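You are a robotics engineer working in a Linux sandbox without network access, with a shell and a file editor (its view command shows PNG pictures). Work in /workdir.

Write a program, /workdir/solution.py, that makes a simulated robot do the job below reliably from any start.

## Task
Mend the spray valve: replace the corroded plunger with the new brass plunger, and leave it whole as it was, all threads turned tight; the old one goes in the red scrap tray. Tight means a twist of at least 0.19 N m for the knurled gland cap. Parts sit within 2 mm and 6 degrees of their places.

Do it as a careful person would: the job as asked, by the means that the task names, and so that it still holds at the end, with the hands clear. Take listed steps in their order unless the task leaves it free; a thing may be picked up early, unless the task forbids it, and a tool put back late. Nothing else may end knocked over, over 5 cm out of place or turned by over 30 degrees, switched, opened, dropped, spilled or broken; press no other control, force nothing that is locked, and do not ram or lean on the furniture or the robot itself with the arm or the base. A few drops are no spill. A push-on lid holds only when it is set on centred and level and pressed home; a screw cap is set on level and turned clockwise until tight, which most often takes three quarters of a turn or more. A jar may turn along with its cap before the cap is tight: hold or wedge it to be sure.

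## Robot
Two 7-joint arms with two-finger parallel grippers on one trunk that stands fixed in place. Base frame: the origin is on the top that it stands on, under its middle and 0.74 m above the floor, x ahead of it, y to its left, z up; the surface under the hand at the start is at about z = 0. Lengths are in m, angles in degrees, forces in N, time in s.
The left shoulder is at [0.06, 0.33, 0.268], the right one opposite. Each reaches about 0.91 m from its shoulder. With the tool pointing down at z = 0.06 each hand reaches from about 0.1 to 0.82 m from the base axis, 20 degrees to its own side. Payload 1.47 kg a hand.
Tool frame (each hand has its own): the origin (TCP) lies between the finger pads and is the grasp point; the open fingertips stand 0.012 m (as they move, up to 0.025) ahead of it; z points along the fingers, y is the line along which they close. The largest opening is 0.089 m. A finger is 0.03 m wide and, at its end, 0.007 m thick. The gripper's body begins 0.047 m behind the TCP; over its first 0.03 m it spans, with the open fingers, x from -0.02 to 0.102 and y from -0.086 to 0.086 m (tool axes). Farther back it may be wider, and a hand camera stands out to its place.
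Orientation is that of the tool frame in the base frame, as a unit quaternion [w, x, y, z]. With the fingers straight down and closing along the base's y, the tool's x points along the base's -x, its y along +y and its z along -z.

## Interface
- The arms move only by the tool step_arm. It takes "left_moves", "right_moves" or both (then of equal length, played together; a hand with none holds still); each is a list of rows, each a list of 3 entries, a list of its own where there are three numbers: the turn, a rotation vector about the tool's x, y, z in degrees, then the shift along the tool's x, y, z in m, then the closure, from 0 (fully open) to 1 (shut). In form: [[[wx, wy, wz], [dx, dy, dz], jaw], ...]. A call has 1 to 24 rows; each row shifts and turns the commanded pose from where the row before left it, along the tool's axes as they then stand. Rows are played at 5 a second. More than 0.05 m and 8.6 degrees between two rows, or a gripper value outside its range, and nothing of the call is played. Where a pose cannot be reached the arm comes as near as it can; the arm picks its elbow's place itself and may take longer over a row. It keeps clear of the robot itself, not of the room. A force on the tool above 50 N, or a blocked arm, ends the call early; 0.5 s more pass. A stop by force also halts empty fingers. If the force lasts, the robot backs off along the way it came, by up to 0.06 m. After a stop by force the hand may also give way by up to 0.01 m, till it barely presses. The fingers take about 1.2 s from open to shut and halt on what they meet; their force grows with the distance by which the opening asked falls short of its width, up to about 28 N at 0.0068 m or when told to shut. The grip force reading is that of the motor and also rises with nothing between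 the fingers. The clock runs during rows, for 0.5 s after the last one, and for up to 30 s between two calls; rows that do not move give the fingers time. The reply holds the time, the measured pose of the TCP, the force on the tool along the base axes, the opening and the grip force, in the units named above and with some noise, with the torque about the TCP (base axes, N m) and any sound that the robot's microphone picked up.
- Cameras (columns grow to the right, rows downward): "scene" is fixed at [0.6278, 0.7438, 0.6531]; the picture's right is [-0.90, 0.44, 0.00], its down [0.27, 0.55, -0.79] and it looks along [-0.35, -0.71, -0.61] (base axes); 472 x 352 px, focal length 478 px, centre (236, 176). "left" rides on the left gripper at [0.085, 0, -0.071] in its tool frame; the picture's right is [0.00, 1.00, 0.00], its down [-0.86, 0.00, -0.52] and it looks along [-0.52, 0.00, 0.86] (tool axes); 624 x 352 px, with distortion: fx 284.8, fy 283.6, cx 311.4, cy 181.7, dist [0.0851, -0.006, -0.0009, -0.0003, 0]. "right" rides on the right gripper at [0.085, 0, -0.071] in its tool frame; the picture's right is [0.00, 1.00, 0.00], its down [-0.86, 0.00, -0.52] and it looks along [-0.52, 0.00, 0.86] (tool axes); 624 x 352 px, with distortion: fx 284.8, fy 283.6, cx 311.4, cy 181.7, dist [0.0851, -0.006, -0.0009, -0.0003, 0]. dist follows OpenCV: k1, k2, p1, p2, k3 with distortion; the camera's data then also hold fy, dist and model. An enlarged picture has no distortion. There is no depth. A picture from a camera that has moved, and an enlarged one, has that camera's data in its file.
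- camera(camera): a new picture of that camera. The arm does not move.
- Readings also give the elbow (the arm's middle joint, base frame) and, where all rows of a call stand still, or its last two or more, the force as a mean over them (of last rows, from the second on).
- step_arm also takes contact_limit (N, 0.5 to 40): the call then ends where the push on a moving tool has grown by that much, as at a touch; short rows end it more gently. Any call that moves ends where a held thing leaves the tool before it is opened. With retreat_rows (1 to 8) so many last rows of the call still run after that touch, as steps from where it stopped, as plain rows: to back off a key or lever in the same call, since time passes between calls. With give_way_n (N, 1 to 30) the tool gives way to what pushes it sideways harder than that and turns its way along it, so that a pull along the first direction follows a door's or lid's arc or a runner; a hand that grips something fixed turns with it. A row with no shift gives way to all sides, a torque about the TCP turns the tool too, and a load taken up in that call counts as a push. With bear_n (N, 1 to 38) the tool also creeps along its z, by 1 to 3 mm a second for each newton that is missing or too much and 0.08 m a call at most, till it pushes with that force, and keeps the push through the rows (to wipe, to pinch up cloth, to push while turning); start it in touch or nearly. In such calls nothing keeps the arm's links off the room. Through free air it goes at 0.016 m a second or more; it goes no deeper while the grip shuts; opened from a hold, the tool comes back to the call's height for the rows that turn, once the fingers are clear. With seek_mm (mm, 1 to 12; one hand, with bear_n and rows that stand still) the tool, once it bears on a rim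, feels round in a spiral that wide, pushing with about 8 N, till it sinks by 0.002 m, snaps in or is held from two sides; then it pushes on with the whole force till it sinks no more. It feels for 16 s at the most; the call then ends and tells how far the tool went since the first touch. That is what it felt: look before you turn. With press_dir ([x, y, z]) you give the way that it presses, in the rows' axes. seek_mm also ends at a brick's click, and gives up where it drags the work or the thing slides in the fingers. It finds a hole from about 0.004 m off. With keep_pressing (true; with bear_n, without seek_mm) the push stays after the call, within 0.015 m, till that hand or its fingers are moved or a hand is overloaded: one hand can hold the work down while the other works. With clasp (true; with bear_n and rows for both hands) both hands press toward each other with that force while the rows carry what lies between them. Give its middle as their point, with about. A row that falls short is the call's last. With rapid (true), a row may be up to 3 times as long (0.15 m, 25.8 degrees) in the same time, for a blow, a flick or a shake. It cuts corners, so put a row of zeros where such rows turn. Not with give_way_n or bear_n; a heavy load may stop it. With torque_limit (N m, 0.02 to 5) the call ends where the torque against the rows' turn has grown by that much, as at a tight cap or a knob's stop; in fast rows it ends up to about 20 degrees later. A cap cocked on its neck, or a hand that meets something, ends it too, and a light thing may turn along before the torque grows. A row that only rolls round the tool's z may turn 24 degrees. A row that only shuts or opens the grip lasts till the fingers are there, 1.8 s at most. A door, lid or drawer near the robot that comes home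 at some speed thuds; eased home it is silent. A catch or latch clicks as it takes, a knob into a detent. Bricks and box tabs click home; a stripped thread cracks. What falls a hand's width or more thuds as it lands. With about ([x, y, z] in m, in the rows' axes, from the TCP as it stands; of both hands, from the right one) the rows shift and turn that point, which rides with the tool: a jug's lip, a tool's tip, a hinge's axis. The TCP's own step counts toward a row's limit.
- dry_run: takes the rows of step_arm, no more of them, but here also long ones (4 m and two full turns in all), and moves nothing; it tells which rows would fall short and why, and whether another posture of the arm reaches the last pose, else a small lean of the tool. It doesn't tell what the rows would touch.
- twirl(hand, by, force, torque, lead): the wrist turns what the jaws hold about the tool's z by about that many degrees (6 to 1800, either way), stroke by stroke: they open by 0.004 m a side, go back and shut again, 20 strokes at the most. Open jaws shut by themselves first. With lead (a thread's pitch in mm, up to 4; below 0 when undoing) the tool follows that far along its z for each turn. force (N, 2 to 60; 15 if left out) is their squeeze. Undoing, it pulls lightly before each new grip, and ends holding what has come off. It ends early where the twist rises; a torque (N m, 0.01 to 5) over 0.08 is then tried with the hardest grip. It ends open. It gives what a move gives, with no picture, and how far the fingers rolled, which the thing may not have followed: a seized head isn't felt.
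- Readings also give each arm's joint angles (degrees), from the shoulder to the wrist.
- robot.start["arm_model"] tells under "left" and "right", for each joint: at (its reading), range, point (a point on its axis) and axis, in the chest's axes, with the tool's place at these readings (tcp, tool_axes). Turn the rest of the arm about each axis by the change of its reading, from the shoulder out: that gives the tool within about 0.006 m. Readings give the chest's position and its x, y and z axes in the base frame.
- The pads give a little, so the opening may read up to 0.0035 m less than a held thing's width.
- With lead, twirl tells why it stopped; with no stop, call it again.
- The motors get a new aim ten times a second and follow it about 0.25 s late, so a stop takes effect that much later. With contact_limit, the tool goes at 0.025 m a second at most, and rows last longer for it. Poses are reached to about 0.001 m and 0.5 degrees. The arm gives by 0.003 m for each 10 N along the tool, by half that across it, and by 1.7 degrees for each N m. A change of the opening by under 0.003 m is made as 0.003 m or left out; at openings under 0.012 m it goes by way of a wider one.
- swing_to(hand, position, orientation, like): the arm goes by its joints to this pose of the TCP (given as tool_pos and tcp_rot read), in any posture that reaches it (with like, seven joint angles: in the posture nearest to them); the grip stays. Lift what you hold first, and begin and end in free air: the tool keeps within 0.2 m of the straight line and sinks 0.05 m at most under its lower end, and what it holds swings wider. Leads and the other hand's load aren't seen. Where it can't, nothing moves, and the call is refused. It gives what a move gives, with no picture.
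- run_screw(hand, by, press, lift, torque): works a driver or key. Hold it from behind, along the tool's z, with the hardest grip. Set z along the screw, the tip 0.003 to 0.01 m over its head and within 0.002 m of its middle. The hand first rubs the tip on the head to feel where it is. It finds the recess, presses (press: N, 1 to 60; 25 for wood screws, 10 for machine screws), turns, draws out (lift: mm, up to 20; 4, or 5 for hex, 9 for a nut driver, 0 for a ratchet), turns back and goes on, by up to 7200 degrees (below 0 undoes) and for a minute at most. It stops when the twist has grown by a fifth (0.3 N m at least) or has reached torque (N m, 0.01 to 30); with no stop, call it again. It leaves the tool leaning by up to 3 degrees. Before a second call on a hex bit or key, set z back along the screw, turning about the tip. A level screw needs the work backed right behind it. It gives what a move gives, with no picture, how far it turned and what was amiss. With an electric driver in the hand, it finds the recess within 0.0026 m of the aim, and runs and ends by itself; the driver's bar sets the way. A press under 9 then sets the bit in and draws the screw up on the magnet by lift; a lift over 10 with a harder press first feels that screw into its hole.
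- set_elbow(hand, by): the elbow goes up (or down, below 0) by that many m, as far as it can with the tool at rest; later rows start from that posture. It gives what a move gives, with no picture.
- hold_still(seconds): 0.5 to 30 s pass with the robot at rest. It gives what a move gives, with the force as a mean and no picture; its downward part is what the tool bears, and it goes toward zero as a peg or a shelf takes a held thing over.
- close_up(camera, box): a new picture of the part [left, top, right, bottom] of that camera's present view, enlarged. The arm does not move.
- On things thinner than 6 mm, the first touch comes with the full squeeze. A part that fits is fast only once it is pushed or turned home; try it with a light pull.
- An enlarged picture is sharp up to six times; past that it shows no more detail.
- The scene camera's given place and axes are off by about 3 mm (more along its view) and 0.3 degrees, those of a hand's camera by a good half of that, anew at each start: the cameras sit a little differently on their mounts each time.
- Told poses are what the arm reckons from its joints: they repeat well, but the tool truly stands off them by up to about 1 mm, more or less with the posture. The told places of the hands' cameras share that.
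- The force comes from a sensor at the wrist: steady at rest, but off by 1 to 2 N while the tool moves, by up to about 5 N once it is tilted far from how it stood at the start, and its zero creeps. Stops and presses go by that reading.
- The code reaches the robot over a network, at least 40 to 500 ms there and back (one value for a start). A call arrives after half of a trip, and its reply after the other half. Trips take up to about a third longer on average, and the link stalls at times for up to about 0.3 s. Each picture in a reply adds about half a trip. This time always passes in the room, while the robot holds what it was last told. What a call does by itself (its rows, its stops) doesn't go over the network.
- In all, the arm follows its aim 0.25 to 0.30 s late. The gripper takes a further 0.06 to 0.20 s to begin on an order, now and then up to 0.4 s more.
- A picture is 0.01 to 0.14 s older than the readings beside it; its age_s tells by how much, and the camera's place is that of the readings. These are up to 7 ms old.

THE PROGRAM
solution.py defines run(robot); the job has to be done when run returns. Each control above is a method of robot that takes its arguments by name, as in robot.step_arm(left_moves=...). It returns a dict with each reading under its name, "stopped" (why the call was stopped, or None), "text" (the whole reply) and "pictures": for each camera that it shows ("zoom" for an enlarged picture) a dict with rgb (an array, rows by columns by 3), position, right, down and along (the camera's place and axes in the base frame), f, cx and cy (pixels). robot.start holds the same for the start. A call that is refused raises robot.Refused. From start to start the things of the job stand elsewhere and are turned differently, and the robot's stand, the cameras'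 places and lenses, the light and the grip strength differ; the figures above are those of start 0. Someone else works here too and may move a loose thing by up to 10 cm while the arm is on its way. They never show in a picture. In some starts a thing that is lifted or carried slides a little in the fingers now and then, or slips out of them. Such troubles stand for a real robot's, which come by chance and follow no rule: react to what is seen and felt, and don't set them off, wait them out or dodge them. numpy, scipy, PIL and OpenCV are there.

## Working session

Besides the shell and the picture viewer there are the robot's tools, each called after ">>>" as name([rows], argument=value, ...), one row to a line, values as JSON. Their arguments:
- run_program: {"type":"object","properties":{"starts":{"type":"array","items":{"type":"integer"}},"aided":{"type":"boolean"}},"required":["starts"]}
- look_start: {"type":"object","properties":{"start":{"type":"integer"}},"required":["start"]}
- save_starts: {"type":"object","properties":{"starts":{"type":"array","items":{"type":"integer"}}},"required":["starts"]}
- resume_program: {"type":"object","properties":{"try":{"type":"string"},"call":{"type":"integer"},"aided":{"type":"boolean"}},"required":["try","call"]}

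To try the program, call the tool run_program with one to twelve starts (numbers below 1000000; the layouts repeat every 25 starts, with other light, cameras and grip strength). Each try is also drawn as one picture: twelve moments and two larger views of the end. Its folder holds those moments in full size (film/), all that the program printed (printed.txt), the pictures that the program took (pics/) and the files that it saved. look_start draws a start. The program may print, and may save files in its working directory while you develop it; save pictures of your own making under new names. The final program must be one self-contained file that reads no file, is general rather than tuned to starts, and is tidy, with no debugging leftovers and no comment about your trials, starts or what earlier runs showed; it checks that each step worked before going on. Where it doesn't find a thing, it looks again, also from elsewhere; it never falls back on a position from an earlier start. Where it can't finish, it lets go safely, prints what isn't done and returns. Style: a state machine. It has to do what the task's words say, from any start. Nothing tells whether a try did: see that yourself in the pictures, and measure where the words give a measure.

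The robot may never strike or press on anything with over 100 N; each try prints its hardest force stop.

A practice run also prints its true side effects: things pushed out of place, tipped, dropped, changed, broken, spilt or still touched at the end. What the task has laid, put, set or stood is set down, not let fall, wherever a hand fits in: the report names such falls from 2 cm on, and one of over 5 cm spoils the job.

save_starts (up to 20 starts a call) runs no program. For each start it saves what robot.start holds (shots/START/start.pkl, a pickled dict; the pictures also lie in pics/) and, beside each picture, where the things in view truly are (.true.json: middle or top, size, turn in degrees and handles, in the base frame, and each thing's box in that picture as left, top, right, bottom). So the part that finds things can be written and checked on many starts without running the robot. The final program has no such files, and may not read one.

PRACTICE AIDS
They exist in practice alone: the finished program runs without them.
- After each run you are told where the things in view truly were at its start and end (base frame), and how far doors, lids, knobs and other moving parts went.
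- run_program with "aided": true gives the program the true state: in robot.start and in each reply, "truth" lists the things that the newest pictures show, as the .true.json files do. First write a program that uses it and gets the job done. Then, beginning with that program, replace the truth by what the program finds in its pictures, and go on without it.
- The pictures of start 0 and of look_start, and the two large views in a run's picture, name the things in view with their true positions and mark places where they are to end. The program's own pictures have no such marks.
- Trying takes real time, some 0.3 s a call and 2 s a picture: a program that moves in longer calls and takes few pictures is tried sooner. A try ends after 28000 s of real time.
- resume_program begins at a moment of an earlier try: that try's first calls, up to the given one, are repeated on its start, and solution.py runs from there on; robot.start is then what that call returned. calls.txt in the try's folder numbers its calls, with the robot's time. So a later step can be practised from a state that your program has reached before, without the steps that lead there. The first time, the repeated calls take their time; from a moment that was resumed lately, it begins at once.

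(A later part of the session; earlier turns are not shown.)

```bash
cd /workdir; ls; wc -l src/*.py dev/*.py; cat src/a_head.py src/b_view.py
```

```text
dev
lst.py
mk.sh
mont.py
pics
runs
shots
show.sh
solution.py
src
start0
sumr.py
  123 src/a_head.py
  101 src/b_view.py
  155 src/c_things.py
  202 src/d_hand.py
  362 src/e_job.py
   18 dev/ov.py
    4 dev/quiet.py
    3 dev/start0.py
   13 dev/t1.py
   22 dev/t2.py
   12 dev/t3.py
   16 dev/t4.py
   18 dev/t5.py
   12 dev/t6.py
    7 dev/t7.py
    6 dev/t_shapes.py
   33 dev/tl.py
   67 dev/wrap.py
   26 dev/x1.py
   23 dev/x2.py
   13 dev/x3.py
   45 dev/x4.py
   35 dev/x5.py
   39 dev/x6.py
   17 dev/x7.py
  130 dev/xlib.py
 1502 total
"""Mends the spray valve: strips it, scraps the corroded plunger and rebuilds it round the new one.

Lengths are in metres and angles in degrees, unless a name or a comment says otherwise.
"""
import itertools
from dataclasses import dataclass

import cv2
import numpy as np
from scipy import ndimage
from scipy.spatial.transform import Rotation

MM = 0.001
EAST, NORTH, UP = np.eye(3)


# ---------------------------------------------------------------- geometry

def unit(vector):
    return vector / np.linalg.norm(vector, axis=-1, keepdims=True)


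def at_height(point, z):
    return np.array([point[0], point[1], z])


def apart(a, b):
    """Distance on the level between two points, or two arrays of points."""
    return np.linalg.norm(np.asarray(a)[..., :2] - np.asarray(b)[..., :2], axis=-1)


def bearing(vector):
    return np.degrees(np.arctan2(vector[1], vector[0]))


def heading(angle):
    angle = np.radians(angle)
    return np.stack([np.cos(angle), np.sin(angle), np.zeros_like(angle)], axis=-1)


def wrap(angle):
    return (angle + 180) % 360 - 180


def turn(axis, angle):
    return Rotation.from_rotvec(np.asarray(axis) * angle, degrees=True).as_matrix()


def angle_between(a, b):
    return np.degrees(np.arccos(np.clip(unit(a) @ unit(b), -1, 1)))


def frame_along(axis):
    """Some rotation whose z is the given axis."""
    return Rotation.align_vectors([axis], [UP])[0].as_matrix()


def grid(*ranges):
    """All combinations of the values in the ranges, as an array with one more dimension."""
    return np.stack(np.meshgrid(*ranges, indexing="ij"), axis=-1)


def peaks(scores, count):
    """Indices of the highest local maxima of an array, best first."""
    found = np.argwhere(scores == ndimage.maximum_filter(scores, size=3))
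    return [tuple(index) for index in found[np.argsort(-scores[tuple(found.T)])][:count]]


class Shape:
    """A solid of revolution, from its half section: (radius, height, shows as an edge) in mm."""

    CELL = 0.1 * MM

    def __init__(self, *sections):
        self.sections = [np.array(section, float) * [MM, MM, 1] for section in sections]
        corners = np.vstack(self.sections)
        self.radius, self.height = corners[:, :2].max(axis=0)
        self.solid = np.zeros((int(self.height / self.CELL) + 3, int(self.radius / self.CELL) + 3), np.uint8)
        for section in self.sections:
            cv2.fillPoly(self.solid, [np.round(section[:, :2] / self.CELL).astype(np.int32)], 1)
        self.solid[0] = 0
        self.solid = cv2.erode(self.solid, np.ones((5, 5), np.uint8))

    def on(self, other, height):
        """This shape standing at a height above the foot of another, as one shape."""
        raised = [section + [0, height, 0] for section in self.sections]
        return Shape(*[section / [MM, MM, 1] for section in other.sections + raised])

    def contains(self, points):
        rows = (points[..., 2] / self.CELL).astype(int).clip(0, self.solid.shape[0] - 1)
        columns = (np.hypot(points[..., 0], points[..., 1]) / self.CELL).astype(int)
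        return self.solid[rows, columns.clip(0, self.solid.shape[1] - 1)] > 0

    def outline(self, eye, spacing=MM):
        """Points and tangents of the edges that are seen from the eye, all in the shape's frame."""
        distance, side = np.hypot(eye[0], eye[1]), bearing(eye)
        points, tangents = [], []
        for section in self.sections:
            slopes = np.roll(section[:, :2], -1, axis=0) - section[:, :2]
            normals = unit(slopes)[:, ::-1] * [1, -1]
            for i, (radius, z, sharp) in enumerate(section):
                if radius == 0:
                    continue
                angles = np.linspace(-180, 180, int(2 * np.pi * radius / spacing), endpoint=False)
                outward = distance * np.cos(np.radians(angles)) - radius
                before, after = (n[0] * outward + n[1] * (eye[2] - z) > 0 for n in normals[[i - 1, i]])
                angles = side + angles[before | after if sharp else before ^ after]
                points.append(radius * heading(angles) + z * UP)
                tangents.append(heading(angles + 90))
                limb = (radius * normals[i, 0] - normals[i, 1] * (eye[2] - z), distance * normals[i, 0])
                if abs(limb[0]) < abs(limb[1]):
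                    count = int(np.linalg.norm(slopes[i]) / spacing)
                    for sign in (-1, 1):
                        out = heading(side + sign * np.degrees(np.arccos(limb[0] / limb[1])))
                        along = slopes[i, 0] * out + slopes[i, 1] * UP
                        points.append(radius * out + z * UP + np.outer((np.arange(count) + 0.5) / max(count, 1), along))
                        tangents.append(np.tile(unit(along), (count, 1)))
        points, tangents = np.vstack(points), np.vstack(tangents)
        rays = points[:, None] + unit(eye - points)[:, None] * np.arange(0.5 * MM, 0.08, 0.7 * MM)[:, None]
        seen = ~self.contains(rays).any(axis=1)
        return points[seen], tangents[seen]


# ---------------------------------------------------------------- pictures

class View:
    """A picture together with the place and the lens of its camera."""

    def __init__(self, picture, gains=1.0, tcp=None, mount=None):
        """A hand's camera is placed by the TCP and by its mount, which is its way from there in its own axes."""
        self.rgb = (picture["rgb"] * gains).astype(np.float32)
        self.axes = np.array([picture[key] for key in ("right", "down", "along")], float)
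        self.eye = np.array(picture["position"], float) if tcp is None else tcp + mount @ self.axes
        self.focal = np.array([picture["f"], picture.get("fy", picture["f"])])
        self.centre = np.array([picture["cx"], picture["cy"]]) - 0.5
        self.distortion = picture.get("dist", (0, 0))[:2]
        self.size = np.array(self.rgb.shape[1::-1])
        self.tensors = {}

    def project(self, points):
        local = (points - self.eye) @ self.axes.T
        plane = local[..., :2] / np.maximum(local[..., 2:], MM)
        square = np.minimum((plane ** 2).sum(axis=-1, keepdims=True), 4)
        stretch = 1 + square * (self.distortion[0] + square * self.distortion[1])
        return plane * stretch * self.focal + self.centre

    def covers(self, points):
        pixels = self.project(points)
        return ((pixels >= 1) & (pixels <= self.size - 2)).all(axis=-1)

    def sample(self, image, points):
        """The image's values at the places of the points; zero outside it."""
        pixels = self.project(points).astype(np.float32).reshape(-1, points.shape[-2], 2)
        values = np.concatenate([cv2.remap(image, pixels[i:i + 30000], None, cv2.INTER_LINEAR)
                                 for i in range(0, len(pixels), 30000)])
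        return values.reshape(points.shape[:-1] + image.shape[2:])

    def gradient_tensor(self, blur):
        blur = round(max(blur, 0.9), 1)
        if blur not in self.tensors:
            smooth = cv2.GaussianBlur(np.log(self.rgb + 15), (0, 0), blur) * blur
            gx, gy = np.gradient(smooth, axis=1), np.gradient(smooth, axis=0)
            self.tensors[blur] = np.dstack([(gx * gx).sum(2), (gx * gy).sum(2), (gy * gy).sum(2)])
        return self.tensors[blur]

    def edge_match(self, points, tangents, moves, blur):
        """How well the picture's edges follow an outline (0 to 1), for each displacement of its points."""
        along = unit(self.project(points + 0.1 * MM * tangents) - self.project(points))
        scale = self.focal[0] / np.mean((points - self.eye) @ self.axes[2])
        xx, xy, yy = np.moveaxis(self.sample(self.gradient_tensor(blur * scale), points + moves), -1, 0)
        lengthwise = xx * along[:, 0] ** 2 + 2 * xy * along[:, 0] * along[:, 1] + yy * along[:, 1] ** 2
        across, lengthwise = np.sqrt(np.abs(xx + yy - lengthwise)), np.sqrt(np.abs(lengthwise))
        return ((across - lengthwise) / (across + 0.06)).mean(axis=-1)


@dataclass
class Pose:
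    """Where a shape is: the middle of its foot, its axis, and how well a picture bears that out."""
    foot: np.ndarray
    axis: np.ndarray = None
    score: float = 0.0

    def __post_init__(self):
        self.axis = UP if self.axis is None else self.axis

    def at(self, height):
        return self.foot + height * self.axis


def seen_outline(view, shape, pose, spacing=MM):
    frame = frame_along(pose.axis)
    points, tangents = shape.outline((view.eye - pose.foot) @ frame, spacing)
    return pose.foot + points @ frame.T, tangents @ frame.T


def search_step(view, shape, pose, shifts, swivels, counts, step, keep):
    """The best poses on a grid round a pose; a swivel's step moves the shape's ends by about one step."""
    points, tangents = seen_outline(view, shape, pose, max(MM, 1.5 * step))
    middle, arm = pose.at(shape.height / 2), max(shape.height / 2, shape.radius)
    fields = [np.broadcast_to(shift, points.shape) for shift in shifts]
    fields += [np.cross(swivel, points - middle) / arm for swivel in swivels]
    amounts = grid(*[step * np.arange(-count, count + 1) for count in counts])
    scores = view.edge_match(points, tangents, np.tensordot(amounts, fields, 1), 0.6 * step)
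    found = []
    for index in peaks(scores, keep):
        shift = amounts[index][:len(shifts)] @ np.reshape(shifts, (-1, 3))
        swivel = amounts[index][len(shifts):] @ np.reshape(swivels, (-1, 3)) / arm
        axis = Rotation.from_rotvec(swivel).apply(pose.axis)
        found.append(Pose(middle + shift - axis * shape.height / 2, axis, float(scores[index])))
    return found


def fit(view, shape, guess, span, shifts=(EAST, NORTH), swivels=(), step=0.8 * MM, keep=4):
    """The pose within a span of the guess at which a shape's outline best follows the picture's edges."""
    freedoms = len(shifts) + len(swivels)
    counts = np.broadcast_to(np.ceil(np.divide(span, step)).astype(int), freedoms)
    poses = search_step(view, shape, guess, shifts, swivels, counts, step, keep)
    while step > 0.11 * MM:
        step /= 2
        poses = [search_step(view, shape, pose, shifts, swivels, [2] * freedoms, step, 1)[0] for pose in poses]
        poses = sorted(poses, key=lambda pose: -pose.score)[:max(1, len(poses) - 1)]
    return poses[0]
```

```bash
cd /workdir; cat src/c_things.py src/d_hand.py
```

```text
# ---------------------------------------------------------------- the things of the job

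@dataclass(frozen=True, eq=False)
class Part:
    name: str
    shape: Shape
    width: float    # where the fingers take it
    grip: float     # height of the TCP over its foot
    seat: float     # height of its foot on the valve
    colour: str


PLUNGER = Shape([(0, 0, 0), (8, 0, 1), (8, 10, 1), (3.75, 10, 0), (3.75, 61, 0), (2.75, 62, 1), (0, 62, 0)])
OLD = Part("corroded plunger", PLUNGER, 0.0075, 0.054, 0.070, "green")
NEW = Part("new brass plunger", PLUNGER, 0.0075, 0.054, 0.070, "brass")
SPRING = Part("return spring", Shape([(5.2, 0.5, 0), (6.8, 0.5, 1), (6.8, 21.5, 1), (5.2, 21.5, 1)]),
              0.014, 0.032, 0.080, "grey")
BUSH = Part("gland bush", Shape([(4.2, 0, 0), (9.5, 0, 1), (9.5, 9, 1), (5.2, 9, 1), (4.2, 8, 0)]),
            0.019, 0.0275, 0.102, "grey")
GLAND = Part("knurled gland cap",
             Shape([(13.5, 0, 0), (16.2, 0, 1), (16.2, 17, 0), (17.5, 17, 0), (17.5, 42.5, 1), (16.2, 43.7, 1),
                    (4.3, 43.7, 1), (4.3, 41, 0), (13.5, 41, 0)]),
             0.036, 0.046, 0.072, "grey")
CAP = Part("blue push cap",
           Shape([(0, 0, 0), (11, 0, 1), (11, 14, 0), (10.2, 15.5, 0), (7.8, 16.8, 0), (4, 17.7, 0), (0, 18, 0)]),
           0.022, 0.0275, 0.120, "blue")
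BODY = Shape([(0, 50, 0), (17, 50, 0), (17, 69.6, 1), (15.5, 71.5, 1), (12.8, 71.5, 0), (12.8, 81.3, 1),
              (12, 82, 0), (9.2, 82, 1), (8.2, 81, 1), (8.2, 70, 0), (0, 70, 0)])

WORN = (OLD, SPRING, BUSH, GLAND, CAP)
MENDED = (NEW, SPRING, BUSH, GLAND, CAP)

THREAD_PITCH = 1.5 * MM
THREAD_LENGTH = 6.5 * MM
TRAY_FLOOR, TRAY_RIM = 0.004, 0.014
TRAY_SIZES = {"yellow": (0.20, 0.23), "red": (0.13, 0.16)}
WORK_AREA = ((-0.05, 0.80), (-0.70, 0.70))


def stack_shape(parts):
    """The valve's neck with these parts on it."""
    shape = BODY
    for part in parts:
        shape = part.shape.on(shape, part.seat)
    return shape


@dataclass
class Tray:
    centre: np.ndarray
    yaw: float
    size: tuple
    score: float

    def points(self, local):
        return self.centre + local @ np.array([heading(self.yaw), heading(self.yaw + 90)])

    def margin(self, points):
        """How far points lie inside the rim."""
        local = (points - self.centre) @ np.array([heading(self.yaw), heading(self.yaw + 90)]).T
        return (np.divide(self.size, 2) - np.abs(local)).min(axis=-1)

    def rim(self):
        corners = np.array([(-1, -1), (1, -1), (1, 1), (-1, 1), (-1, -1)]) * np.divide(self.size, 2)
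        return self.points(np.vstack([np.linspace(a, b, 24) for a, b in zip(corners, corners[1:])]))


# ---------------------------------------------------------------- finding things by colour

def white_balance(pictures):
    """Channel gains that make the prevailing near-grey of a camera's pictures grey."""
    pixels = np.vstack([picture["rgb"][::3, ::3].reshape(-1, 3) for picture in pictures]).astype(float)
    pixels = np.log(pixels[(pixels.min(axis=1) > 45) & (pixels.max(axis=1) < 245)])
    tints = pixels - pixels.mean(axis=1, keepdims=True)
    tint = np.zeros(3)
    for tolerance in (0.35, 0.2, 0.12):
        near = tints[np.linalg.norm(tints - tint, axis=1) < tolerance]
        tint = np.median(near, axis=0) if len(near) else tint
    return np.exp(-tint)


def colour_mask(view, colour):
    """How surely each pixel has the named colour, from 0 to 1."""
    red, green, blue = np.moveaxis(np.log(cv2.GaussianBlur(view.rgb, (0, 0), 0.7) + 8), -1, 0)
    warm, sunny = red - green, green - blue
    margin = {
        "blue": lambda: np.minimum(-sunny - 0.30, blue - red - 0.45),
        "yellow": lambda: np.minimum(sunny - 0.45, np.minimum(0.42 - warm, warm + 0.1)),
        "red": lambda: np.minimum(warm - 0.5, warm - 1.5 * sunny - 0.35),
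        "green": lambda: np.minimum(-warm - 0.10, sunny + 0.05),
        "brass": lambda: np.minimum(warm - 0.22, sunny - 0.35),
        "grey": lambda: 0.35 - np.hypot(warm, sunny),
    }[colour]()
    return np.clip(0.5 + margin / 0.12, 0, 1).astype(np.float32)


def floor_grid(area, cell, z):
    return grid(*[np.arange(low, high, cell) for low, high in area], [z])[:, :, 0]


def area_round(point, reach):
    return [(middle - reach, middle + reach) for middle in point[:2]]


def kernel_offsets(reach, cell):
    steps = cell * np.arange(-int(reach / cell), int(reach / cell) + 1)
    return grid(steps, steps, [0])[:, :, 0]


def mean_over(image, kernel):
    return cv2.filter2D(image, -1, kernel / kernel.sum(), borderType=cv2.BORDER_CONSTANT)


def find_tray(views, colour, cell=3 * MM):
    """The place where a tray's rectangle best covers its colour in the views."""
    size = TRAY_SIZES[colour]
    masks = [colour_mask(view, colour) for view in views]

    def coloured_on(floor):
        return np.max([view.sample(mask, floor) for view, mask in zip(views, masks)], axis=0)

    floor = floor_grid(WORK_AREA, 0.01, 0.011)
    densest = floor[peaks(ndimage.gaussian_filter(coloured_on(floor), 4), 1)[0]]
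    floor = floor_grid(area_round(densest, 0.24), cell, 0.011)
    coloured = coloured_on(floor)
    seen = np.max([view.sample((view.rgb.max(axis=2) > 70).astype(np.float32), floor) for view in views], axis=0)
    evidence = coloured - 0.3 * seen * (1 - coloured)
    offsets = kernel_offsets(np.hypot(*size) / 2 + 0.02, cell)
    best = Tray(np.zeros(3), 0.0, size, 0.0)
    for yaw in np.arange(0.0, 180, 2):
        margin = Tray(np.zeros(3), yaw, size, 0).margin(offsets)
        scores = mean_over(evidence, margin > 0) - mean_over(coloured, (margin <= 0) & (margin > -0.018))
        index = np.unravel_index(scores.argmax(), scores.shape)
        if scores[index] > best.score:
            best = Tray(at_height(floor[index], TRAY_FLOOR), yaw, size, float(scores[index]))
    return best


def find_valve(views, capped, area=WORK_AREA, cell=2 * MM):
    """The likeliest place of the valve's axis, by the blue ring round its base and by the blue cap."""
    floor = floor_grid(area, cell, 0.0)
    radii = apart(kernel_offsets(0.07, cell), np.zeros(2))
    total = np.zeros(floor.shape[:2])
    for view in views:
        blue = colour_mask(view, "blue")
        wide = cv2.dilate(blue, np.ones((3, 3), np.uint8))
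        score = mean_over(view.sample(wide, floor + 0.024 * UP), np.abs(radii - 0.036) < 0.002)
        score -= mean_over(view.sample(blue, floor + 0.024 * UP), (radii < 0.02) | (np.abs(radii - 0.06) < 0.004))
        if capped:
            score += np.minimum(score, 0.5 * mean_over(view.sample(wide, floor + 0.131 * UP), radii < 0.008))
        total += np.maximum(score, 0)
    index = np.unravel_index(total.argmax(), total.shape)
    return Pose(floor[index], score=float(total[index]))


# ---------------------------------------------------------------- the robot

FINGER_LEAD = 0.0254    # of the fingertips before the TCP, at small openings
FULL_OPENING = 0.089
SQUEEZE = 0.007
TWIST_LIMIT = 128       # of the wrist's roll, either side of its middle
REACH = (0.205, 0.69)


class Hitch(Exception):
    """A step did not go as it should."""


@dataclass(frozen=True, eq=False)
class Aim:
    """A pose of the tool with its fingers closing on the level; yaw is the side on which the camera rides."""
    position: np.ndarray
    yaw: float
    pitch: float = 0.0

    @property
    def rotation(self):
        return turn(UP, self.yaw) @ np.diag([1.0, -1, -1]) @ turn(NORTH, self.pitch)

    def at(self, z):
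        return Aim(at_height(self.position, z), self.yaw, self.pitch)

    def raised(self, by):
        return self.at(self.position[2] + by)

    def towards(self, other, share):
        return Aim(*[a + (b - a) * share for a, b in zip((self.position, self.yaw, self.pitch),
                                                         (other.position, other.yaw, other.pitch))])


class Arm:
    """The kinematics of one arm."""

    def __init__(self, start, side):
        model = start["arm_model"][side]
        chest, axes = np.array(start["chest position"]), np.array(start["chest axes"])
        self.readings = np.array(model["at"])
        self.points, self.axes = chest + model["point"] @ axes, unit(model["axis"] @ axes)
        self.tcp, self.tool = chest + model["tcp"] @ axes, (model["tool_axes"] @ axes).T
        self.base = at_height(self.points[0], 0)

    def forward(self, angles):
        rotation, shift, points, axes = np.eye(3), np.zeros(3), [], []
        for point, axis, angle in zip(self.points, self.axes, angles - self.readings):
            points.append(rotation @ point + shift)
            axes.append(rotation @ axis)
            joint = turn(axis, angle)
            shift, rotation = shift + rotation @ (point - joint @ point), rotation @ joint
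        return rotation @ self.tcp + shift, rotation @ self.tool, np.array(points), np.array(axes)

    def upright_posture(self, aim):
        """Joint angles that reach an aim with the elbow straight over the line from the shoulder."""
        angles = np.array([bearing(aim.position - self.base) * self.axes[0, 2], 0, 0, 60, 0, 60, 0])
        _, rotation, _, axes = self.forward(angles)
        angles[6] = wrap(aim.yaw - bearing(rotation[:, 0])) * np.sign(axes[6, 2])
        free = [0, 1, 3, 4, 5, 6]
        for _ in range(25):
            position, rotation, points, axes = self.forward(angles)
            error = np.r_[aim.position - position, 0.3 * Rotation.from_matrix(aim.rotation @ rotation.T).as_rotvec()]
            jacobian = np.vstack([np.cross(axes, position - points).T, 0.3 * axes.T])[:, free]
            change = np.degrees(np.linalg.solve(jacobian.T @ jacobian + 1e-4 * np.eye(6), jacobian.T @ error))
            angles[free] += change / max(1, np.abs(change).max() / 20)
        return wrap(angles)


class Hand:
    """One hand with its camera. It keeps track of the pose that it was last told."""

    def __init__(self, robot, side):
        self.robot, self.side, self.reading = robot, side, robot.start
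        self.arm = Arm(robot.start, side)
        self.width = FULL_OPENING
        self.aim = self.aim_at(self.position, bearing(self.rotation[:, 0]))
        self.told = self.position, self.rotation
        self.height_unsure, self.adrift = False, True
        self.first_picture = robot.start["pictures"][side]
        self.first_pose = self.position, self.rotation
        self.gains = white_balance([self.first_picture])
        camera = View(self.first_picture)
        self.mount = camera.axes @ (camera.eye - self.position)

    def read(self, name):
        return np.array(self.reading[f"{self.side}_{name}"], float)

    @property
    def position(self):
        return self.read("tool_pos")

    @property
    def rotation(self):
        return Rotation.from_quat(np.roll(self.read("tcp_rot"), -1)).as_matrix()

    def azimuth(self, point):
        return bearing(point - self.arm.base)

    def aim_at(self, position, yaw, pitch=0.0):
        """An aim whose yaw is counted from the wrist's middle, so that no move rolls through its end stop."""
        return Aim(position, self.azimuth(position) + wrap(yaw - self.azimuth(position)), pitch)

    def aim_near(self, position):
        """An aim with the present yaw, as far as the wrist allows it."""
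        azimuth = self.azimuth(position)
        return Aim(position, azimuth + np.clip(self.aim.yaw - azimuth, -TWIST_LIMIT, TWIST_LIMIT))

    def reaches(self, points):
        distance = apart(points, self.arm.base)
        return (distance > REACH[0]) & (distance < REACH[1])

    def swing(self, aim):
        try:
            self.reading = self.robot.swing_to(
                hand=self.side, position=aim.position.tolist(),
                orientation=np.roll(Rotation.from_matrix(aim.rotation).as_quat(), 1).tolist(),
                like=self.arm.upright_posture(aim).tolist())
        except self.robot.Refused as refusal:
            raise Hitch(f"the arm finds no way: {refusal}") from refusal
        self.aim, self.told = aim, (aim.position, aim.rotation)
        self.height_unsure = self.adrift = False
        if self.reading["stopped"]:
            self.halted()
            raise Hitch(self.reading["stopped"])

    def halted(self):
        """Takes the measured pose for the told one, as the robot does after a stop."""
        rotation = self.rotation
        yaw = bearing(rotation[:, 1]) + 90
        self.told, self.adrift = (self.position, rotation), True
        self.aim = Aim(self.position, self.aim.yaw + wrap(yaw - self.aim.yaw),
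                       np.degrees(np.arctan2(rotation[2, 0], -rotation[2, 2])))

    def path(self, aims, step, roll):
        path, last = [], self.aim
        for aim in aims:
            shift = np.linalg.norm(aim.position - last.position)
            turned = np.hypot(aim.yaw - last.yaw, aim.pitch - last.pitch)
            rolls_only = apart(aim.position, last.position) < 1e-9 and shift < 0.003 and aim.pitch == last.pitch == 0
            count = int(np.ceil(max(shift / step, turned / (roll if rolls_only else 8), 1e-9)))
            path += [last.towards(aim, (i + 1) / count) for i in range(count)]
            last = aim
        return path

    def play(self, path, limits):
        """Plays one call's rows; tells whether one of the limits ended it."""
        rows, (position, rotation) = [], self.told
        for aim in path:
            rows.append([Rotation.from_matrix(rotation.T @ aim.rotation).as_rotvec(degrees=True).round(5).tolist(),
                         (rotation.T @ (aim.position - position)).round(7).tolist(),
                         float(np.clip(1 - self.width / FULL_OPENING, 0, 1))])
            position, rotation = aim.position, aim.rotation
        self.reading = self.robot.step_arm(**{f"{self.side}_moves": rows}, **limits)
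        stopped, start = self.reading["stopped"], self.aim
        self.aim, self.told = path[-1], (position, rotation)
        if stopped and "contact_limit" in limits and "as was asked" in stopped:
            line = position - start.position
            self.aim = start.towards(path[-1], np.clip((self.position - start.position) @ line / (line @ line), 0, 1))
            self.told, self.height_unsure = (self.aim.position, self.aim.rotation), True
        elif stopped and "torque_limit" in limits and "torque" in stopped:
            self.aim = min([start] + path, key=lambda aim: angle_between(aim.rotation[:, 0], self.rotation[:, 0]))
            self.halted()
        elif stopped or np.linalg.norm(self.position - position) > 0.006:
            self.aim = min([start] + path, key=lambda aim: angle_between(aim.rotation[:, 0], self.rotation[:, 0]))
            self.halted()
            raise Hitch(stopped or "the arm fell short of its aim")
        return bool(stopped)

    def move(self, *aims, width=None, step=0.04, roll=23.5, **limits):
        """Moves along straight lines through the aims; tells whether one of the limits ended the move."""
        if width is not None:
            self.width = width
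        path = self.path(aims, step, roll)
        for i in range(0, len(path), 24):
            if self.play(path[i:i + 24], limits):
                return True
        if self.height_unsure and not limits and path[-1].position[2] > path[0].position[2]:
            self.aim, self.height_unsure = self.aim.at(self.position[2]), False
            self.told = self.aim.position, self.aim.rotation
        return False

    def set_opening(self, width):
        self.move(self.aim, width=max(width, 0))
        return float(self.read("opening"))

    def look(self):
        return View(self.robot.camera(camera=self.side)["pictures"][self.side], self.gains, self.position, self.mount)

    def look_closely(self, points, margin):
        """An enlarged view of the points and of a margin round them."""
        first_position, first_rotation = self.first_pose
        as_at_first = first_position + (points - self.position) @ self.rotation @ first_rotation.T
        camera = View(self.first_picture)
        pixels = camera.project(as_at_first[:, None] + margin * grid(*[(-0.7, 0.7)] * 3).reshape(-1, 3)).reshape(-1, 2)
        low = np.clip(pixels.min(axis=0), 0, camera.size - 60)
        high = np.clip(pixels.max(axis=0), low + 60, camera.size)
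        reply = self.robot.close_up(camera=self.side, box=[int(value) for value in (*low, *high)])
        return View(reply["pictures"]["zoom"], self.gains, self.position, self.mount)
```

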